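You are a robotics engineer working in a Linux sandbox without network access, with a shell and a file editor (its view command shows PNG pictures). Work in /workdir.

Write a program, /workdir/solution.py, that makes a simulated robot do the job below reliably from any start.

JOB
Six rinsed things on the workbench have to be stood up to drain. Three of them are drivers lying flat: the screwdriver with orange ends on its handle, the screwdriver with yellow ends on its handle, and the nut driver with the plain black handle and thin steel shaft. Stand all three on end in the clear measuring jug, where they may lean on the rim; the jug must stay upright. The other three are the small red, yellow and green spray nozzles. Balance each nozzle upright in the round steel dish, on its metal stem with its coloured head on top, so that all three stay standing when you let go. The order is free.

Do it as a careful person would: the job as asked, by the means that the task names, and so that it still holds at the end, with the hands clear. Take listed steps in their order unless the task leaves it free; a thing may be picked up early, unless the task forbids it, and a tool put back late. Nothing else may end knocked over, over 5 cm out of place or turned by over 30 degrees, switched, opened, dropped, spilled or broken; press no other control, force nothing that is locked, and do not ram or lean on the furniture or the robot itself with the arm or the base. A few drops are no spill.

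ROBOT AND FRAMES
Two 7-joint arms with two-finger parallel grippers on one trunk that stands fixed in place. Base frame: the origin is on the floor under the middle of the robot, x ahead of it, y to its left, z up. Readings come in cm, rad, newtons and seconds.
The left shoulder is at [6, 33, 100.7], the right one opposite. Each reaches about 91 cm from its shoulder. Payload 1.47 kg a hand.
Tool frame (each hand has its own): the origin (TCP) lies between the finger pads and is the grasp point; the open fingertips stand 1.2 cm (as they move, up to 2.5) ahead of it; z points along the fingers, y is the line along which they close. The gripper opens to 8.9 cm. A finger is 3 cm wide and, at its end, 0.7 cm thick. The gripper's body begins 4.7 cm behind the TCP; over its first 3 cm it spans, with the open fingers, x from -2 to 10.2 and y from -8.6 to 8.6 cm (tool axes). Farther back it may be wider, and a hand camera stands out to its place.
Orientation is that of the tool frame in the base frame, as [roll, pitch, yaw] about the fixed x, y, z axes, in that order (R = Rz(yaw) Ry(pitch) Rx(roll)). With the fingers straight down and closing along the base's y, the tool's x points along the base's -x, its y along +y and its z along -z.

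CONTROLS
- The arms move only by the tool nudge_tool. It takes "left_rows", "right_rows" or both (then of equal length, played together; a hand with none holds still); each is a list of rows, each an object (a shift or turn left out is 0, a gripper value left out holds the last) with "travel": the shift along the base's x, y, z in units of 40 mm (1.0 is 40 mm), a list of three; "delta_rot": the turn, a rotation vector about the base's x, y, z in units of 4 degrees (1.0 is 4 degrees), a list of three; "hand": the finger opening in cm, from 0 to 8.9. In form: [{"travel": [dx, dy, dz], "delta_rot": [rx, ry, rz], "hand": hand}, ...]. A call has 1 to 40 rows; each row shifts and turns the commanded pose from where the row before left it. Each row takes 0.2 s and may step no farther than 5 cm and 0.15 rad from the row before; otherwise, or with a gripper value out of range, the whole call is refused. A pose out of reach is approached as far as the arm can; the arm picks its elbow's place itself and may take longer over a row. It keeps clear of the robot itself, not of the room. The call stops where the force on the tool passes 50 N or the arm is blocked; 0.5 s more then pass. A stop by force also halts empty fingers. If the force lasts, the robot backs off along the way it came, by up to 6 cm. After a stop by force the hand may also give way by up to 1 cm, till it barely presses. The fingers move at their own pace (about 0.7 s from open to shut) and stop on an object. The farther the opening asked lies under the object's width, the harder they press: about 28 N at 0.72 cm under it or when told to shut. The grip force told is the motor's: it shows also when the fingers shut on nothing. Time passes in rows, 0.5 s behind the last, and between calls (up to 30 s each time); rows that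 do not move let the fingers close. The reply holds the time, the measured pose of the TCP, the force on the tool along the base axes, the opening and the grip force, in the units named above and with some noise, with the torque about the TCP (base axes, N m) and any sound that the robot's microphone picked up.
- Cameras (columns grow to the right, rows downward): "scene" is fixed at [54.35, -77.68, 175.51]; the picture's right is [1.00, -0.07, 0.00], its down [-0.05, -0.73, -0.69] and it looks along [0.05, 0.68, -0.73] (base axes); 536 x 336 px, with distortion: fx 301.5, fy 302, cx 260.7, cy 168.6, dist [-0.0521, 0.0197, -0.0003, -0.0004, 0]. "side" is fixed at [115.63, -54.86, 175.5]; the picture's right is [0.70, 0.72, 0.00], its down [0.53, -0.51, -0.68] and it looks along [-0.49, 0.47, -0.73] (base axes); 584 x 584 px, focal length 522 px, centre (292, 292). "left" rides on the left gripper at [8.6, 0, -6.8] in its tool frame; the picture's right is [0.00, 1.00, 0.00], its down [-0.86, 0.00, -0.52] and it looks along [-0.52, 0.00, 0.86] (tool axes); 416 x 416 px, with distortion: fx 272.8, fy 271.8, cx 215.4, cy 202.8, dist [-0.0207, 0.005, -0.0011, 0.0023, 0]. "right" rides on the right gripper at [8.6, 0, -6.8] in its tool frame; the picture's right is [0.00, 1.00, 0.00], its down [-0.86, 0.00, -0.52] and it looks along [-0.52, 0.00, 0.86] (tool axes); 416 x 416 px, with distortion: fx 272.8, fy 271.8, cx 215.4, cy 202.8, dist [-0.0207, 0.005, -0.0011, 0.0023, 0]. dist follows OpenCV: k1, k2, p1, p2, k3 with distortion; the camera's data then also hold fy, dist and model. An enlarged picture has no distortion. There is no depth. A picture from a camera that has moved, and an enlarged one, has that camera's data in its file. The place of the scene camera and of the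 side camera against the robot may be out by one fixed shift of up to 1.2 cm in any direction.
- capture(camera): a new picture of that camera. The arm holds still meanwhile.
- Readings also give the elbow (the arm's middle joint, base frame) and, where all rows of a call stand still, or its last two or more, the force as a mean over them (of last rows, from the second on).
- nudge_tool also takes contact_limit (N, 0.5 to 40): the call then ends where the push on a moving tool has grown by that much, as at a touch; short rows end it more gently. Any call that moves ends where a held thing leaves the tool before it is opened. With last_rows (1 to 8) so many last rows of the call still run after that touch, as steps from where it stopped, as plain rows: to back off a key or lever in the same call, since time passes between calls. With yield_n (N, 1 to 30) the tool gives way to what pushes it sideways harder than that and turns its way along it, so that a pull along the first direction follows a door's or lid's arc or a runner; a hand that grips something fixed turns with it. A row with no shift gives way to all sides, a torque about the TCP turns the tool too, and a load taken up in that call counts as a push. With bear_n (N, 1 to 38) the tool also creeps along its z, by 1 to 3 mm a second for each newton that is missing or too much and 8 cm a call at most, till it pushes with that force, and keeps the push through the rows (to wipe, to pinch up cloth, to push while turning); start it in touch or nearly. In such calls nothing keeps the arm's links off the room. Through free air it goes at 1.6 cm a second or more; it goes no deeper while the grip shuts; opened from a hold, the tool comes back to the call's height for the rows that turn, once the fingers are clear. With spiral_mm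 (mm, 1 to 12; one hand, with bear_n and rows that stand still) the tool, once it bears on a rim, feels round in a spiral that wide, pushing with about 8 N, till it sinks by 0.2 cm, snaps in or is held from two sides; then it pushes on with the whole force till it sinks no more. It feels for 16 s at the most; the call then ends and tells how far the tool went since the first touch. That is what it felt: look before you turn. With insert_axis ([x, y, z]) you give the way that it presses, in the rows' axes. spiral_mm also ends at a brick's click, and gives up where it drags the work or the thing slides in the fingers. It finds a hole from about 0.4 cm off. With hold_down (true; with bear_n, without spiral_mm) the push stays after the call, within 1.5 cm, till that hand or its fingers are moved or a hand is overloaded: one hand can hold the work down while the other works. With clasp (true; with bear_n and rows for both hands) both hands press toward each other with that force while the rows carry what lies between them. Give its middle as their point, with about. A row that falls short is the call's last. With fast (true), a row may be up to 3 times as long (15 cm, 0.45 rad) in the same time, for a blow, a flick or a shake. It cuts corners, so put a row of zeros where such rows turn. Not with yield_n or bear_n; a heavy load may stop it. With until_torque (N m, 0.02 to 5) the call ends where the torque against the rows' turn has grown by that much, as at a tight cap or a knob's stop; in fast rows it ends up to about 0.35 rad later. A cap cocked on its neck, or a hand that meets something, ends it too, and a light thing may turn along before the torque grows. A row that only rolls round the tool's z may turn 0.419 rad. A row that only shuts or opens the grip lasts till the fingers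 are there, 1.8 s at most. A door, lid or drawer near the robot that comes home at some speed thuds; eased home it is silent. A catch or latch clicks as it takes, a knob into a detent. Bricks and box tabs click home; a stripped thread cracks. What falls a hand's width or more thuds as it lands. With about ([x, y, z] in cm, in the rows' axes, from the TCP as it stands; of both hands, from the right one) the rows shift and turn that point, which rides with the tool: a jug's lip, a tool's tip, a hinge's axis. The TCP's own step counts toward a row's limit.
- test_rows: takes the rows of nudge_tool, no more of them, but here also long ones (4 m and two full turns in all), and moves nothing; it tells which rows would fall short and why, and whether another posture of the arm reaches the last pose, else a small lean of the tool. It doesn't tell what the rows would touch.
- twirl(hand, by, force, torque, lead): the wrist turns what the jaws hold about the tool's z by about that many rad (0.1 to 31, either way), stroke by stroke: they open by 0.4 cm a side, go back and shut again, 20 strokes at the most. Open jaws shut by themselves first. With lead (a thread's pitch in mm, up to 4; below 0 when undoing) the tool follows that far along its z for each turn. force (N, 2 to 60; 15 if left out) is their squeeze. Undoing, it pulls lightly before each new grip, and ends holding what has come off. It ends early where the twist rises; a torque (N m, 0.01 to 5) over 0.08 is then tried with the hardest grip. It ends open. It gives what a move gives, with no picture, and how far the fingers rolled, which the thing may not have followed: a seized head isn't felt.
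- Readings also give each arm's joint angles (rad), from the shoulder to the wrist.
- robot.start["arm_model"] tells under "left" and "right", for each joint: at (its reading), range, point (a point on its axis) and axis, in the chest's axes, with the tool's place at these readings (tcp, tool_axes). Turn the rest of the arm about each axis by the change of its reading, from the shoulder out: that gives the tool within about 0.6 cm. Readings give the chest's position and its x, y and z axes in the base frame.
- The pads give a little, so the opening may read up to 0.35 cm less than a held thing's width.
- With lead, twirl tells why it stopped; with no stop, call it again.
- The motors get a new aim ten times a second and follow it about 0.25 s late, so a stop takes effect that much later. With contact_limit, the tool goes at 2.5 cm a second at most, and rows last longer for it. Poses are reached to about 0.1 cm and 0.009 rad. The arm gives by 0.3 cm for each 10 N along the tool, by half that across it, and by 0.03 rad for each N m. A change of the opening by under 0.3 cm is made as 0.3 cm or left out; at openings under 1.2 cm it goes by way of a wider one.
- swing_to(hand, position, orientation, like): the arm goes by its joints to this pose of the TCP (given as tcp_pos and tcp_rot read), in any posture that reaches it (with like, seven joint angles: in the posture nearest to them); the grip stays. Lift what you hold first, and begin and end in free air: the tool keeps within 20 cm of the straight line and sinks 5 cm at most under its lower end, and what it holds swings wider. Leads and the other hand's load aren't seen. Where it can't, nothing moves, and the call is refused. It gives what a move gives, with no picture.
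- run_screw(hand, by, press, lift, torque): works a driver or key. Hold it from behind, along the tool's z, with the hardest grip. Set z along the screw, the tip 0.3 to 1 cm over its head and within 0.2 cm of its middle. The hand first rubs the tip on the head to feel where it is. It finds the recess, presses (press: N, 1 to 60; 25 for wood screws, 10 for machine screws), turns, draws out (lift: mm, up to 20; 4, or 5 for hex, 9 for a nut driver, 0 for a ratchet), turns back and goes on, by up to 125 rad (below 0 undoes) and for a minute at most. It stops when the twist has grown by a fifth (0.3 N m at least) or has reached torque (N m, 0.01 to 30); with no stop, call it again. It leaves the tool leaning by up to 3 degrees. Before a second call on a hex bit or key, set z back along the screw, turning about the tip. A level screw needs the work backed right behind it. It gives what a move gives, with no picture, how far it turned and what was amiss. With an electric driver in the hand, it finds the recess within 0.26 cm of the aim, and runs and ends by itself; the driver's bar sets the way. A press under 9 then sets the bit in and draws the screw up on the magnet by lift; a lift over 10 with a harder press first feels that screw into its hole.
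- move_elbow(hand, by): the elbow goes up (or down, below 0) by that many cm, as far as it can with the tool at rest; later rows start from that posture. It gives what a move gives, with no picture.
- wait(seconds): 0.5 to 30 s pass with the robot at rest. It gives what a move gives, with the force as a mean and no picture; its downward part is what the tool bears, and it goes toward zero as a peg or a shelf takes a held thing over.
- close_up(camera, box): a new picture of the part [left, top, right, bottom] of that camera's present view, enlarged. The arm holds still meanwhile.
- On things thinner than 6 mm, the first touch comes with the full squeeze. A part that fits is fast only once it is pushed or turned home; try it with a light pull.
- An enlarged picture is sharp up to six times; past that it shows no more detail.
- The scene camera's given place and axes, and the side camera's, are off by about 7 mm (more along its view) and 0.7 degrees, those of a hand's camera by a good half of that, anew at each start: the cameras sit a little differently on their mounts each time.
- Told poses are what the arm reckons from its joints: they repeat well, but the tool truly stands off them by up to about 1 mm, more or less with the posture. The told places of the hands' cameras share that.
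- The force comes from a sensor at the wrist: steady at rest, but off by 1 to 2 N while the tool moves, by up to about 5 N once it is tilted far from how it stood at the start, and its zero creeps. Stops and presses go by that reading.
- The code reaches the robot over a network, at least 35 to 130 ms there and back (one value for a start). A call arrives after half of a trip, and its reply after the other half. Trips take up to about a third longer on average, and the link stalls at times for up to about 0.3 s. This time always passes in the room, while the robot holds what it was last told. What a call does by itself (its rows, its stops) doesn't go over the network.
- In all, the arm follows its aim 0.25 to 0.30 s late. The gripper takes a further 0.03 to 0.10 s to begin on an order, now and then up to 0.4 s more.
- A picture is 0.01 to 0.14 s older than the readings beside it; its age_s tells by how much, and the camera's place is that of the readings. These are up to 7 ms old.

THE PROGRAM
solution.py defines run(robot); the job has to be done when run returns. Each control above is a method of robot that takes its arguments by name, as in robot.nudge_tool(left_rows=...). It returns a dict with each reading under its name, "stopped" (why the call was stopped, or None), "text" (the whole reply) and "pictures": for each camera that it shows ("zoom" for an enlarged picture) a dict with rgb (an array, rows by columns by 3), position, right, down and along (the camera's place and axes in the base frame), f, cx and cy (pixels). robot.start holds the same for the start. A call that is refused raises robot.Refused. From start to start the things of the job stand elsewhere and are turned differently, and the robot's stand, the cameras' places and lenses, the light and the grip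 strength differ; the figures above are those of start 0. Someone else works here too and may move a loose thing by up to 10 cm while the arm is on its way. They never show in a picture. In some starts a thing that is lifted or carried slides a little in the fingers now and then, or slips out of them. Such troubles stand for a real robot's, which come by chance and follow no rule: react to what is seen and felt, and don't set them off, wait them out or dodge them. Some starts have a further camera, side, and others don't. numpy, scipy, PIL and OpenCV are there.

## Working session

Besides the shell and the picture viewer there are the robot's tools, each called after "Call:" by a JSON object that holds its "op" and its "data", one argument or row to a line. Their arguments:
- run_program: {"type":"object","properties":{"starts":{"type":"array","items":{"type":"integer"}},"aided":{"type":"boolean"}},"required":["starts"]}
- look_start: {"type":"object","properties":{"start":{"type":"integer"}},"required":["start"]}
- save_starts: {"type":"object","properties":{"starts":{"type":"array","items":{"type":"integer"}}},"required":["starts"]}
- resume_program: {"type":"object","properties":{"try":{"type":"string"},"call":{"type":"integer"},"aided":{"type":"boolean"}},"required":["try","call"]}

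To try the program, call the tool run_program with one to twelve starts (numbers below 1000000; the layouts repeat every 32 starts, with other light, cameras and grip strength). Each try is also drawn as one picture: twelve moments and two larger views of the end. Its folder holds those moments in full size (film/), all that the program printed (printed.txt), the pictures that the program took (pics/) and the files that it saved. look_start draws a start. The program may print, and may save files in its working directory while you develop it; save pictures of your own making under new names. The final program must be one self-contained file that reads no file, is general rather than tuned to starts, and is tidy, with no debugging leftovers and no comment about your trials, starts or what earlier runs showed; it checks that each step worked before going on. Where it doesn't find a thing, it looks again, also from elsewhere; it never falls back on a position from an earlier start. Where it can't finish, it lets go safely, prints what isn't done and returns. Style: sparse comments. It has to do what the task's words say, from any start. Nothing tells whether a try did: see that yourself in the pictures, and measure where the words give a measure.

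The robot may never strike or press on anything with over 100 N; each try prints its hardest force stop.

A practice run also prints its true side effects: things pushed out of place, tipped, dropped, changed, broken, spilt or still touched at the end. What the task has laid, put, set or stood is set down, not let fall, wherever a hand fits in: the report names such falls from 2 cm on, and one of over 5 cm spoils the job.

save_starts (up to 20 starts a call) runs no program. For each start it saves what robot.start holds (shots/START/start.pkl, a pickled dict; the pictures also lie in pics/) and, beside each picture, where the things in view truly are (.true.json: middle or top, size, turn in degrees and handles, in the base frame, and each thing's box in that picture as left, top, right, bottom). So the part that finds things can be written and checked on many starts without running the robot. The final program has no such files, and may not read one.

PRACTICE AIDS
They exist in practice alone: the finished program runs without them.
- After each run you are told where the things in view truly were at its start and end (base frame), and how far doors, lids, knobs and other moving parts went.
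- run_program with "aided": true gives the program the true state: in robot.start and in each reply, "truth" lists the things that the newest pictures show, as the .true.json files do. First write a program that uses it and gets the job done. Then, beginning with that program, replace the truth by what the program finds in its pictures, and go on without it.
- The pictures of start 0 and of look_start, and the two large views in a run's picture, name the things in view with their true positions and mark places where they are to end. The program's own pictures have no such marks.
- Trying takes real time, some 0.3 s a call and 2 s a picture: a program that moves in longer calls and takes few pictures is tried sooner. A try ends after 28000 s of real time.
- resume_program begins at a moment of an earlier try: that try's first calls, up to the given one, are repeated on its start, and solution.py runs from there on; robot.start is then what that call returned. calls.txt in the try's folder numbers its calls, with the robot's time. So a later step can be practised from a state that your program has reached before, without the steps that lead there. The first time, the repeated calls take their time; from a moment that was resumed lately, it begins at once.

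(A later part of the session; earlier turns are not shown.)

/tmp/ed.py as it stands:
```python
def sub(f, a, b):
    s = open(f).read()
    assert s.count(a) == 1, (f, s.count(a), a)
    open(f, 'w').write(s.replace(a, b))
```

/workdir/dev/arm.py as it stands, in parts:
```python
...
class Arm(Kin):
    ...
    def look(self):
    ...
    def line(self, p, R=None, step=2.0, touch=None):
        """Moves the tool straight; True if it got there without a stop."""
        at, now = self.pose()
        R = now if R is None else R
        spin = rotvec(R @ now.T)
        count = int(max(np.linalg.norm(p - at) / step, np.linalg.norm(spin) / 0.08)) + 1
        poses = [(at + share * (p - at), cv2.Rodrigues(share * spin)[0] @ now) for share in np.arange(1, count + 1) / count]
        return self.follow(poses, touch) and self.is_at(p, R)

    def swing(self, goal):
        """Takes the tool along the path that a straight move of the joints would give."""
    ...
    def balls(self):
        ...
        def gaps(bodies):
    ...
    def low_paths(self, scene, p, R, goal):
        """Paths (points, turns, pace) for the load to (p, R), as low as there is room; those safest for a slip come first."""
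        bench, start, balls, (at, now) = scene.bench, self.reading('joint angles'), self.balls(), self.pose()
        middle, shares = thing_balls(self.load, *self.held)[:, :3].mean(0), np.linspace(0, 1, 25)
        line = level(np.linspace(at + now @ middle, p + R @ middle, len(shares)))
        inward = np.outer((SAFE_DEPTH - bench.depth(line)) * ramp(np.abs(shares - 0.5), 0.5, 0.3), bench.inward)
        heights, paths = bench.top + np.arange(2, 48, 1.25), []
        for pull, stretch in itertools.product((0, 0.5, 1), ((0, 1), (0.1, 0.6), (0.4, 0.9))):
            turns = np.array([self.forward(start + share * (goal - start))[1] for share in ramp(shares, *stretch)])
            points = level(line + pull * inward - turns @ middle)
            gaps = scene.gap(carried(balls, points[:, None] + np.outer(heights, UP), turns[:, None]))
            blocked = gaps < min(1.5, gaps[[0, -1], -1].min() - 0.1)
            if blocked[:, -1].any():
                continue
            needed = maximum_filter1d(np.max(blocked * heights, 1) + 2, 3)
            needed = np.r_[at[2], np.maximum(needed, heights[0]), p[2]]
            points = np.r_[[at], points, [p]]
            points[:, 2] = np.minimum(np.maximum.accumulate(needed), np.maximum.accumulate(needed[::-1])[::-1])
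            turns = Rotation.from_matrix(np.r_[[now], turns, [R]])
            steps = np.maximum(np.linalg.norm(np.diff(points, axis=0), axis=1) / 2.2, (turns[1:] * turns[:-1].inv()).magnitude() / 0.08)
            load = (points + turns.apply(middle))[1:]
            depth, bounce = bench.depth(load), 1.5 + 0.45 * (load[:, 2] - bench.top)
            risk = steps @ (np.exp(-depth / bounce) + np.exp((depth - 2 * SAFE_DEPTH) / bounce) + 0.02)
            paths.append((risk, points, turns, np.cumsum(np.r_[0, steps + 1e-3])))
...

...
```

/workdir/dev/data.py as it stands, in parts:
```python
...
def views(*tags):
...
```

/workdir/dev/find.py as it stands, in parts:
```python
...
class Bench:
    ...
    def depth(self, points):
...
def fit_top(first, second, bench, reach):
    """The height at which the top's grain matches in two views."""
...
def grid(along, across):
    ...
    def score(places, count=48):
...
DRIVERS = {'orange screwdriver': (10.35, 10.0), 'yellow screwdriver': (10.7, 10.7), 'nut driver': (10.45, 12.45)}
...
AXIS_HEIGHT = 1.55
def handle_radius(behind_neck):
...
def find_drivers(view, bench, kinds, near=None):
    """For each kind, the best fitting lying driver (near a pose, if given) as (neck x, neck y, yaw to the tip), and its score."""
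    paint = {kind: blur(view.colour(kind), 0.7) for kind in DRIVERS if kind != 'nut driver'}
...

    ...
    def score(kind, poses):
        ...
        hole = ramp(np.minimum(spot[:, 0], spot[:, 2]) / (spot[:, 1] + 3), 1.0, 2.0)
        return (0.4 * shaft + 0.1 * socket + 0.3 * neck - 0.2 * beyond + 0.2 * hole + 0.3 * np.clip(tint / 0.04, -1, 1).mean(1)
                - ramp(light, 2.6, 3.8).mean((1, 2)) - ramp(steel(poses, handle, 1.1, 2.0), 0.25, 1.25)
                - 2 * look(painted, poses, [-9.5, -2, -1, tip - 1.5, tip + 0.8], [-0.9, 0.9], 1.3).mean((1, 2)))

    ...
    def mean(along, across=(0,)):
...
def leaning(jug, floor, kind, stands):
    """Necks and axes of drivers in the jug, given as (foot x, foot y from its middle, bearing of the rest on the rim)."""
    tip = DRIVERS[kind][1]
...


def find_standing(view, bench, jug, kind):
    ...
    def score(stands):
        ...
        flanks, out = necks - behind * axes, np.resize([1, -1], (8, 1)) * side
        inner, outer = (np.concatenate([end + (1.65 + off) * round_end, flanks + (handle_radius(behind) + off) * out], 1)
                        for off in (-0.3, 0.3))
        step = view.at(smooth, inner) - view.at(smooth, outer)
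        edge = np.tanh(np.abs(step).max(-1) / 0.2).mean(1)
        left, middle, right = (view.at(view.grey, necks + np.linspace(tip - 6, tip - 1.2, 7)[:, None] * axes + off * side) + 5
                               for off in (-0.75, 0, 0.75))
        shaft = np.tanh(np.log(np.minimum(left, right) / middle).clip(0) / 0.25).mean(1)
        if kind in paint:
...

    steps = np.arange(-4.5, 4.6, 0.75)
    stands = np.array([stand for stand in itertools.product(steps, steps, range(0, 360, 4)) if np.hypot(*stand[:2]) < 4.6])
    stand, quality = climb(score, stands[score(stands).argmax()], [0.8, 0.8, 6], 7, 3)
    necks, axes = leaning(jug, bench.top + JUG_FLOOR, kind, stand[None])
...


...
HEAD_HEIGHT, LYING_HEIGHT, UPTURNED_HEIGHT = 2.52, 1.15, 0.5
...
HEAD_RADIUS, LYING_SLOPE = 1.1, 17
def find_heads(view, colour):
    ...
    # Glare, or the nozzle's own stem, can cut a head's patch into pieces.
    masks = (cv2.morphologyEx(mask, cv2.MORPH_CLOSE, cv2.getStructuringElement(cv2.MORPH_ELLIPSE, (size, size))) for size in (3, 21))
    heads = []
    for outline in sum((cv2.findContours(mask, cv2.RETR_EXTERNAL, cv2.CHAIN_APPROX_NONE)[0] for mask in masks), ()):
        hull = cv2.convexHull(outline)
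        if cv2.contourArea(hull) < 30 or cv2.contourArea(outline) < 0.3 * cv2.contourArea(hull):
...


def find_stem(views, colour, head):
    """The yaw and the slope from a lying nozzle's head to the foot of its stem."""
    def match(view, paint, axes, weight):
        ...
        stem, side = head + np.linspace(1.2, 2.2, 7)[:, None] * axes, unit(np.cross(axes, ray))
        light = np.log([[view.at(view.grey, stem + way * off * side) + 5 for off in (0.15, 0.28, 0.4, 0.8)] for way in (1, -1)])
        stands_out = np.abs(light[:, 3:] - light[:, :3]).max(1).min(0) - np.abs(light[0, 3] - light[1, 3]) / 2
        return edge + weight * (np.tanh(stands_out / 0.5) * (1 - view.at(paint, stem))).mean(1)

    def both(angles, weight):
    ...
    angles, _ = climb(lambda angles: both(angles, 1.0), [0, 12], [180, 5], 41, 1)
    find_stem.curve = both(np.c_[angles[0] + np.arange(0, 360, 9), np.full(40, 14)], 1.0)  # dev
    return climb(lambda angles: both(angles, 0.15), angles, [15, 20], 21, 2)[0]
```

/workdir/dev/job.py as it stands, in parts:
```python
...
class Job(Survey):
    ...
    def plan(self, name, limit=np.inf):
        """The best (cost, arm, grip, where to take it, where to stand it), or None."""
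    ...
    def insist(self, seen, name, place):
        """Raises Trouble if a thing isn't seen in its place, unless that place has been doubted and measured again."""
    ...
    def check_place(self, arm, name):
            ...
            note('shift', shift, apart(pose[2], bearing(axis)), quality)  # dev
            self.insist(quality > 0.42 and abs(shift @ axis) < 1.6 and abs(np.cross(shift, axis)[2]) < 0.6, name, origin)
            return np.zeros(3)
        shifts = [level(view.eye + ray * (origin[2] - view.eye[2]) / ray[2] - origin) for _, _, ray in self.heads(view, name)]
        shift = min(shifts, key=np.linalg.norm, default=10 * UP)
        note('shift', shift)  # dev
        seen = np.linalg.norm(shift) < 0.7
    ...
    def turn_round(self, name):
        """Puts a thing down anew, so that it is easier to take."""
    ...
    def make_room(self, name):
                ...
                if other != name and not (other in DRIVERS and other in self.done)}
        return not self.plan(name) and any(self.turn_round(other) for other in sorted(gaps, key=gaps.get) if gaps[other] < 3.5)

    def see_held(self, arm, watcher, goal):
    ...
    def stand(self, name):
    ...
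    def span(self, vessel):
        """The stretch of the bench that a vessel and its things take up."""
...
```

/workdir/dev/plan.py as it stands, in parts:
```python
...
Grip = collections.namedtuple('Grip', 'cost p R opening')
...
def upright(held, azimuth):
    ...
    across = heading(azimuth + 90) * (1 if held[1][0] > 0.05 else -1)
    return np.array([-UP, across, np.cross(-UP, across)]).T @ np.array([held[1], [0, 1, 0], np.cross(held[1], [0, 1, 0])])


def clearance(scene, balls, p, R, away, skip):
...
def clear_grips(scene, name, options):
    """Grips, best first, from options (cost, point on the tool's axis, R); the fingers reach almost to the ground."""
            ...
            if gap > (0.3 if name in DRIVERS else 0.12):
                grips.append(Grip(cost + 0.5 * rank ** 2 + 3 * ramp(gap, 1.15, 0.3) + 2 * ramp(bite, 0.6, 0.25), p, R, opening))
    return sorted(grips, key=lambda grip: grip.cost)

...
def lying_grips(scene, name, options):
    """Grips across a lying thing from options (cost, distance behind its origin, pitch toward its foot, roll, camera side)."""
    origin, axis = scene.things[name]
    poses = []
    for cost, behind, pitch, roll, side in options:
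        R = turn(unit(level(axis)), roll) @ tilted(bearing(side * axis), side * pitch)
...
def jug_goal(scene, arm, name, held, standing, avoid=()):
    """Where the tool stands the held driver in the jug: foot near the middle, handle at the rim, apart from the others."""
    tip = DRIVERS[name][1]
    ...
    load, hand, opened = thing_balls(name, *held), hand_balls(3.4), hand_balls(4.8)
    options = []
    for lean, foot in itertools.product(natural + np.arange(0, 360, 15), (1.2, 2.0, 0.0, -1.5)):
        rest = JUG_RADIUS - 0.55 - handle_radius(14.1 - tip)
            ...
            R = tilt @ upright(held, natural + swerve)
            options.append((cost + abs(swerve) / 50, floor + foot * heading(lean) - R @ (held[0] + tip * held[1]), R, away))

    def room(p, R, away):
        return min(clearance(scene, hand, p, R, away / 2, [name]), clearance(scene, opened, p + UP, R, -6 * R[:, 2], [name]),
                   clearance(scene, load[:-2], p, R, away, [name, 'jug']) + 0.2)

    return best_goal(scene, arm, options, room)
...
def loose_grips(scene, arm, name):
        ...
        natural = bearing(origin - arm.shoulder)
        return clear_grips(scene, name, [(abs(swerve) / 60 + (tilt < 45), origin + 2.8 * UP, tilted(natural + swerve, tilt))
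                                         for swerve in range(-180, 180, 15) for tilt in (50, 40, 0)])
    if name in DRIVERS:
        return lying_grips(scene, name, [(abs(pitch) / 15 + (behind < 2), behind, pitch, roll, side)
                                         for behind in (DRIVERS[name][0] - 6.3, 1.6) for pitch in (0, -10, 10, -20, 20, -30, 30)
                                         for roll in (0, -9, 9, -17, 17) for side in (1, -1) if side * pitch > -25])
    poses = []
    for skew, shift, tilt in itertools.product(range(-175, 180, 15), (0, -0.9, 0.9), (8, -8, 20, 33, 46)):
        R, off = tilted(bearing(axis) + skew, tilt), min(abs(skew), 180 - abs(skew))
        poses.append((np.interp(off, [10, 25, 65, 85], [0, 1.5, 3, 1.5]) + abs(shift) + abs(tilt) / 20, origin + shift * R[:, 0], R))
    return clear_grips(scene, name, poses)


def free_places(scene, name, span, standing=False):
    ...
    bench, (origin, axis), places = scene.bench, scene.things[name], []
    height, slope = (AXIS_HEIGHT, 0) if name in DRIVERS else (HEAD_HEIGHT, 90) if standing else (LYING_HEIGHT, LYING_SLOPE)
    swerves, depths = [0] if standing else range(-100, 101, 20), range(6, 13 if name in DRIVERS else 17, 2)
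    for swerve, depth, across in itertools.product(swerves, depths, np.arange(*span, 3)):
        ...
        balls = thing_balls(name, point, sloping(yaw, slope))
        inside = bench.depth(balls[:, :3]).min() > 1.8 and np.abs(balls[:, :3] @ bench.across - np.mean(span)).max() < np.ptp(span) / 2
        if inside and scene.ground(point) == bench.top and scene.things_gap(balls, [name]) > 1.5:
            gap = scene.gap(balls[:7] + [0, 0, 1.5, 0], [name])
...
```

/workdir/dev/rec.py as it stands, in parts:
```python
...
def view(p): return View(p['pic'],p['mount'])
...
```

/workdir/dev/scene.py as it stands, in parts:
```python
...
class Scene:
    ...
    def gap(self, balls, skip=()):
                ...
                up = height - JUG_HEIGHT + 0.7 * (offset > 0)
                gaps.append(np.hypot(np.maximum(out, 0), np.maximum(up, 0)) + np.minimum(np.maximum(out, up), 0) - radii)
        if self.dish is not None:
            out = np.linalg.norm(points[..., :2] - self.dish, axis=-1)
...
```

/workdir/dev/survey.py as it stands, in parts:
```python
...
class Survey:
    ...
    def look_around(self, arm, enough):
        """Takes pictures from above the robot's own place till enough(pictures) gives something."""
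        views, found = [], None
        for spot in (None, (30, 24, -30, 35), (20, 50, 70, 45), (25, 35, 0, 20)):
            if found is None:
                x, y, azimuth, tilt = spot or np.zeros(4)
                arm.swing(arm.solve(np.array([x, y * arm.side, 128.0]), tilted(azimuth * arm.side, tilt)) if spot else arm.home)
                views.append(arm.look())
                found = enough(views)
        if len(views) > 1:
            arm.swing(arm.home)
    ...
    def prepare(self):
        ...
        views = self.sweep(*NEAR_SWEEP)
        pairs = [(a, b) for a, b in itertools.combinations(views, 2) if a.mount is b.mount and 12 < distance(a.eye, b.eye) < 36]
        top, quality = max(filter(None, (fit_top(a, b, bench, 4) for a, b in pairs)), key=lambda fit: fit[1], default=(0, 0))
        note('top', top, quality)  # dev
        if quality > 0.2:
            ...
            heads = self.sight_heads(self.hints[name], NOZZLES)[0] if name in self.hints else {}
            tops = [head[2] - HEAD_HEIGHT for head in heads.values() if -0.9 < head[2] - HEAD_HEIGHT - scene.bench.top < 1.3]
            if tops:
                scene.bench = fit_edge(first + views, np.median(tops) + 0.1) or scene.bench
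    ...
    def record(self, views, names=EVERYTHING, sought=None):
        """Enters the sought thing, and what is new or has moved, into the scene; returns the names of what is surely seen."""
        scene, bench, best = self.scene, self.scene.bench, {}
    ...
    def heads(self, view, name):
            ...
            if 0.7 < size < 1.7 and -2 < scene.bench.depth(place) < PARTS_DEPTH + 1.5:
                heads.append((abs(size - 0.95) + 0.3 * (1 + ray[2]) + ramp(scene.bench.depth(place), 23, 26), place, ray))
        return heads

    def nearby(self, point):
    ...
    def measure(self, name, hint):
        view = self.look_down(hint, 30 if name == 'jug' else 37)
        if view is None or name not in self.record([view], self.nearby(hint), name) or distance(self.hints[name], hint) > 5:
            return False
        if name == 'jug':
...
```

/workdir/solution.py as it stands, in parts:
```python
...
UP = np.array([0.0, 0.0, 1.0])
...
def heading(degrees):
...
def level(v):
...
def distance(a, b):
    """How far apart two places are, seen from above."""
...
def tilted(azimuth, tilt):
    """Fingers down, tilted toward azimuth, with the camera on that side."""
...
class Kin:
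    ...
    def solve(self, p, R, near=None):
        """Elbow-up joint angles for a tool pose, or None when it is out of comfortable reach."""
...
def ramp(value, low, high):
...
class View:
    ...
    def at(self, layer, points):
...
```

```bash
cd /workdir/dev; cat > /tmp/e2.py <<'EOF'
import sys; sys.path.insert(0,'/tmp')
from ed import sub
f='find.py'
sub(f,'''"""For each kind, the best fitting lying driver (near a pose, if given) as (neck x, neck y, yaw to the tip), and its score."""''',
'''"""For each kind, the best fitting lying pose (neck x, neck y, yaw to the tip), near one if given, and its score."""''')
sub(f,'''        return (0.4 * shaft + 0.1 * socket + 0.3 * neck - 0.2 * beyond + 0.2 * hole + 0.3 * np.clip(tint / 0.04, -1, 1).mean(1)
''','''        return (0.4 * shaft + 0.1 * socket + 0.3 * neck - 0.2 * beyond
                + 0.2 * hole + 0.3 * np.clip(tint / 0.04, -1, 1).mean(1)
''')
sub(f,'''"""Necks and axes of drivers in the jug, given as (foot x, foot y from its middle, bearing of the rest on the rim)."""''',
'''"""Necks and axes of drivers in the jug, given as (foot x and y from its middle, bearing of the rest on its rim)."""''')
sub(f,'''        inner, outer = (np.concatenate([end + (1.65 + off) * round_end, flanks + (handle_radius(behind) + off) * out], 1)
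                        for off in (-0.3, 0.3))
''','''        inner, outer = (np.hstack([end + (1.65 + off) * round_end, flanks + (handle_radius(behind) + off) * out])
                        for off in (-0.3, 0.3))
''')
sub(f,'''        left, middle, right = (view.at(view.grey, necks + np.linspace(tip - 6, tip - 1.2, 7)[:, None] * axes + off * side) + 5
                               for off in (-0.75, 0, 0.75))
''','''        steel = necks + np.linspace(tip - 6, tip - 1.2, 7)[:, None] * axes
        left, middle, right = (view.at(view.grey, steel + off * side) + 5 for off in (-0.75, 0, 0.75))
''')
sub(f,'''    stands = np.array([stand for stand in itertools.product(steps, steps, range(0, 360, 4)) if np.hypot(*stand[:2]) < 4.6])
''','''    stands = np.array([(x, y, lean) for x, y in grid(steps, steps) if np.hypot(x, y) < 4.6 for lean in range(0, 360, 4)])
'''.replace('''    stands = np.array([(x, y, lean) for x, y in grid(steps, steps) if np.hypot(x, y) < 4.6 for lean in range(0, 360, 4)])
''','''    feet = [foot for foot in grid(steps, steps) if np.hypot(*foot) < 4.6]
    stands = np.array([(*foot, lean) for foot in feet for lean in range(0, 360, 4)])
'''))
sub(f,'''    masks = (cv2.morphologyEx(mask, cv2.MORPH_CLOSE, cv2.getStructuringElement(cv2.MORPH_ELLIPSE, (size, size))) for size in (3, 21))
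    heads = []
    for outline in sum((cv2.findContours(mask, cv2.RETR_EXTERNAL, cv2.CHAIN_APPROX_NONE)[0] for mask in masks), ()):
''','''    outlines, heads = [], []
    for size in (3, 21):
        closed = cv2.morphologyEx(mask, cv2.MORPH_CLOSE, cv2.getStructuringElement(cv2.MORPH_ELLIPSE, (size, size)))
        outlines.extend(cv2.findContours(closed, cv2.RETR_EXTERNAL, cv2.CHAIN_APPROX_NONE)[0])
    for outline in outlines:
''')
sub(f,'''        light = np.log([[view.at(view.grey, stem + way * off * side) + 5 for off in (0.15, 0.28, 0.4, 0.8)] for way in (1, -1)])
''','''        light = np.log([[view.at(view.grey, stem + way * off * side) + 5 for off in (0.15, 0.28, 0.4, 0.8)]
                        for way in (1, -1)])
''')
sub(f,'''    find_stem.curve = both(np.c_[angles[0] + np.arange(0, 360, 9), np.full(40, 14)], 1.0)  # dev
''','')
sub('scene.py','''                gaps.append(np.hypot(np.maximum(out, 0), np.maximum(up, 0)) + np.minimum(np.maximum(out, up), 0) - radii)
''','''                gaps.append(np.hypot(out.clip(0), up.clip(0)) + np.minimum(np.maximum(out, up), 0) - radii)
''')
f='arm.py'
sub(f,'''        poses = [(at + share * (p - at), cv2.Rodrigues(share * spin)[0] @ now) for share in np.arange(1, count + 1) / count]
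''','''        shares = np.arange(1, count + 1) / count
        poses = [(at + share * (p - at), cv2.Rodrigues(share * spin)[0] @ now) for share in shares]
''')
sub(f,'''"""Paths (points, turns, pace) for the load to (p, R), as low as there is room; those safest for a slip come first."""''',
'''"""Paths (points, turns, pace) to (p, R) with the load as low as there is room, farthest from the edge first."""''')
sub(f,'''            steps = np.maximum(np.linalg.norm(np.diff(points, axis=0), axis=1) / 2.2, (turns[1:] * turns[:-1].inv()).magnitude() / 0.08)
''','''            steps = np.maximum(np.linalg.norm(np.diff(points, axis=0), axis=1) / 2.2,
                               (turns[1:] * turns[:-1].inv()).magnitude() / 0.08)
''')
f='plan.py'
sub(f,'''    return np.array([-UP, across, np.cross(-UP, across)]).T @ np.array([held[1], [0, 1, 0], np.cross(held[1], [0, 1, 0])])
''','''    in_hand = np.array([held[1], [0, 1, 0], np.cross(held[1], [0, 1, 0])])
    return np.array([-UP, across, np.cross(-UP, across)]).T @ in_hand
''')
sub(f,'''                grips.append(Grip(cost + 0.5 * rank ** 2 + 3 * ramp(gap, 1.15, 0.3) + 2 * ramp(bite, 0.6, 0.25), p, R, opening))
''','''                tightness = 0.5 * rank ** 2 + 3 * ramp(gap, 1.15, 0.3) + 2 * ramp(bite, 0.6, 0.25)
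                grips.append(Grip(cost + tightness, p, R, opening))
''')
sub(f,'''"""Grips across a lying thing from options (cost, distance behind its origin, pitch toward its foot, roll, camera side)."""''',
'''"""Grips across a lying thing from options (cost, way behind its origin, pitch to its foot, roll, camera side)."""''')
sub(f,'''"""Where the tool stands the held driver in the jug: foot near the middle, handle at the rim, apart from the others."""''',
'''"""Where the tool stands the held driver in the jug: foot near the middle, handle at the rim, clear of others."""''')
sub(f,'''            options.append((cost + abs(swerve) / 50, floor + foot * heading(lean) - R @ (held[0] + tip * held[1]), R, away))
''','''            p = floor + foot * heading(lean) - R @ (held[0] + tip * held[1])
            options.append((cost + abs(swerve) / 50, p, R, away))
''')
sub(f,'''        return min(clearance(scene, hand, p, R, away / 2, [name]), clearance(scene, opened, p + UP, R, -6 * R[:, 2], [name]),
''','''        return min(clearance(scene, hand, p, R, away / 2, [name]),
                   clearance(scene, opened, p + UP, R, -6 * R[:, 2], [name]),
''')
sub(f,'''        return clear_grips(scene, name, [(abs(swerve) / 60 + (tilt < 45), origin + 2.8 * UP, tilted(natural + swerve, tilt))
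                                         for swerve in range(-180, 180, 15) for tilt in (50, 40, 0)])
    if name in DRIVERS:
        return lying_grips(scene, name, [(abs(pitch) / 15 + (behind < 2), behind, pitch, roll, side)
                                         for behind in (DRIVERS[name][0] - 6.3, 1.6) for pitch in (0, -10, 10, -20, 20, -30, 30)
                                         for roll in (0, -9, 9, -17, 17) for side in (1, -1) if side * pitch > -25])
''','''        options = [(abs(swerve) / 60 + (tilt < 45), origin + 2.8 * UP, tilted(natural + swerve, tilt))
                   for swerve in range(-180, 180, 15) for tilt in (50, 40, 0)]
        return clear_grips(scene, name, options)
    if name in DRIVERS:
        options = [(abs(pitch) / 15 + (behind < 2), behind, pitch, roll, side)
                   for behind in (DRIVERS[name][0] - 6.3, 1.6) for pitch in (0, -10, 10, -20, 20, -30, 30)
                   for roll in (0, -9, 9, -17, 17) for side in (1, -1) if side * pitch > -25]
        return lying_grips(scene, name, options)
''')
sub(f,'''    poses = []
    for skew, shift, tilt in''','''    options = []
    for skew, shift, tilt in''')
sub(f,'''        poses.append((np.interp(off, [10, 25, 65, 85], [0, 1.5, 3, 1.5]) + abs(shift) + abs(tilt) / 20, origin + shift * R[:, 0], R))
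    return clear_grips(scene, name, poses)
''','''        cost = np.interp(off, [10, 25, 65, 85], [0, 1.5, 3, 1.5]) + abs(shift) + abs(tilt) / 20
        options.append((cost, origin + shift * R[:, 0], R))
    return clear_grips(scene, name, options)
''')
sub(f,'''    height, slope = (AXIS_HEIGHT, 0) if name in DRIVERS else (HEAD_HEIGHT, 90) if standing else (LYING_HEIGHT, LYING_SLOPE)
''','''    lying = (AXIS_HEIGHT, 0) if name in DRIVERS else (LYING_HEIGHT, LYING_SLOPE)
    height, slope = (HEAD_HEIGHT, 90) if standing else lying
''')
sub(f,'''        inside = bench.depth(balls[:, :3]).min() > 1.8 and np.abs(balls[:, :3] @ bench.across - np.mean(span)).max() < np.ptp(span) / 2
''','''        reaches = balls[:, :3] @ bench.across
        inside = bench.depth(balls[:, :3]).min() > 1.8 and span[0] < reaches.min() and reaches.max() < span[1]
''')
f='survey.py'
sub(f,'''        views, found = [], None
        for spot in (None, (30, 24, -30, 35), (20, 50, 70, 45), (25, 35, 0, 20)):
            if found is None:
                x, y, azimuth, tilt = spot or np.zeros(4)
                arm.swing(arm.solve(np.array([x, y * arm.side, 128.0]), tilted(azimuth * arm.side, tilt)) if spot else arm.home)
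                views.append(arm.look())
''','''        views, found = [], None
        postures = [arm.solve(np.array([x, y * arm.side, 128.0]), tilted(azimuth * arm.side, tilt))
                    for x, y, azimuth, tilt in ((30, 24, -30, 35), (20, 50, 70, 45), (25, 35, 0, 20))]
        for q in (arm.home, *postures):
            if found is None:
                arm.swing(q)
                views.append(arm.look())
''')
sub(f,'''        pairs = [(a, b) for a, b in itertools.combinations(views, 2) if a.mount is b.mount and 12 < distance(a.eye, b.eye) < 36]
        top, quality = max(filter(None, (fit_top(a, b, bench, 4) for a, b in pairs)), key=lambda fit: fit[1], default=(0, 0))
''','''        fits = [fit_top(a, b, bench, 4) for a, b in itertools.combinations(views, 2)
                if a.mount is b.mount and 12 < distance(a.eye, b.eye) < 36]
        top, quality = max(filter(None, fits), key=lambda fit: fit[1], default=(0, 0))
''')
sub(f,'''            tops = [head[2] - HEAD_HEIGHT for head in heads.values() if -0.9 < head[2] - HEAD_HEIGHT - scene.bench.top < 1.3]
''','''            tops = [head[2] - HEAD_HEIGHT for head in heads.values()]
            tops = [top for top in tops if -0.9 < top - scene.bench.top < 1.3]
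''')
sub(f,'''"""Enters the sought thing, and what is new or has moved, into the scene; returns the names of what is surely seen."""''',
'''"""Enters the sought thing, and what is new or has moved, into the scene; returns what is surely seen."""''')
sub(f,'''                heads.append((abs(size - 0.95) + 0.3 * (1 + ray[2]) + ramp(scene.bench.depth(place), 23, 26), place, ray))
''','''                doubt = abs(size - 0.95) + 0.3 * (1 + ray[2]) + ramp(scene.bench.depth(place), 23, 26)
                heads.append((doubt, place, ray))
''')
sub(f,'''        if view is None or name not in self.record([view], self.nearby(hint), name) or distance(self.hints[name], hint) > 5:
''','''        seen = view is not None and name in self.record([view], self.nearby(hint), name)
        if not seen or distance(self.hints[name], hint) > 5:
''')
f='job.py'
sub(f,'''            self.insist(quality > 0.42 and abs(shift @ axis) < 1.6 and abs(np.cross(shift, axis)[2]) < 0.6, name, origin)
''','''            seen = quality > 0.42 and abs(shift @ axis) < 1.6 and abs(np.cross(shift, axis)[2]) < 0.6
            self.insist(seen, name, origin)
''')
sub(f,'''        shifts = [level(view.eye + ray * (origin[2] - view.eye[2]) / ray[2] - origin) for _, _, ray in self.heads(view, name)]
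''','''        shifts = [level(view.eye + ray * (origin[2] - view.eye[2]) / ray[2] - origin)
                  for _, _, ray in self.heads(view, name)]
''')
sub(f,'''        return not self.plan(name) and any(self.turn_round(other) for other in sorted(gaps, key=gaps.get) if gaps[other] < 3.5)
''','''        neighbours = [other for other in sorted(gaps, key=gaps.get) if gaps[other] < 3.5]
        return not self.plan(name) and any(self.turn_round(other) for other in neighbours)
''')
EOF
python /tmp/e2.py; python build.py final; awk 'length>120 {print FNR": "$0}' ../solution.py; python build.py; python offline.py 0 2 7 | cut -c1-400
```

```text
1677 lines
1753 lines
== 0 11s   yel l 3.4 p10 r-8 o4.4 | 0.7 l-17 J[ 1.   0.5 -1. ]    nut l 0.1 p17 r0 o5.2 | 1.1 l103 J[ 1.5  1.1 -1.6]    ora l 1.3 p17 r0 o5.2 | 1.0 l-137 J[-1.5  1.1  1.6]  N r 0.3 0.6 r 0.3 0.5 r 0.3 0.1 15s
== 2 12s   nut r 0.6 p24 r0 o5.2 | 0.5 l-10 J[-0.7  0.6  0.8]    yel r 1.8 p17 r0 o4.4 | 0.9 l110 J[-1.5  1.3  1.6]    ora r 0.1 p17 r0 o5.2 | 0.9 l-130 J[ 1.5  1.3 -1.6]  N r 0.3 0.5 r 0.3 0.5 r 2.5 0.1 21s
== 7 11s   nut l 0.1 p17 r0 o5.2 | 0.7 l-26 J[-0.7  0.5  0.8]    yel l 2.9 p17 r0 o4.4 | 1.0 l94 J[ 1.5  1.1 -1.6]    ora l 0.5 p17 r0 o5.2 | 1.0 l-146 J[-1.5  1.1  1.6]  N r 2.0 0.6 r 0.3 0.5 r 0.3 0.1 20s
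```

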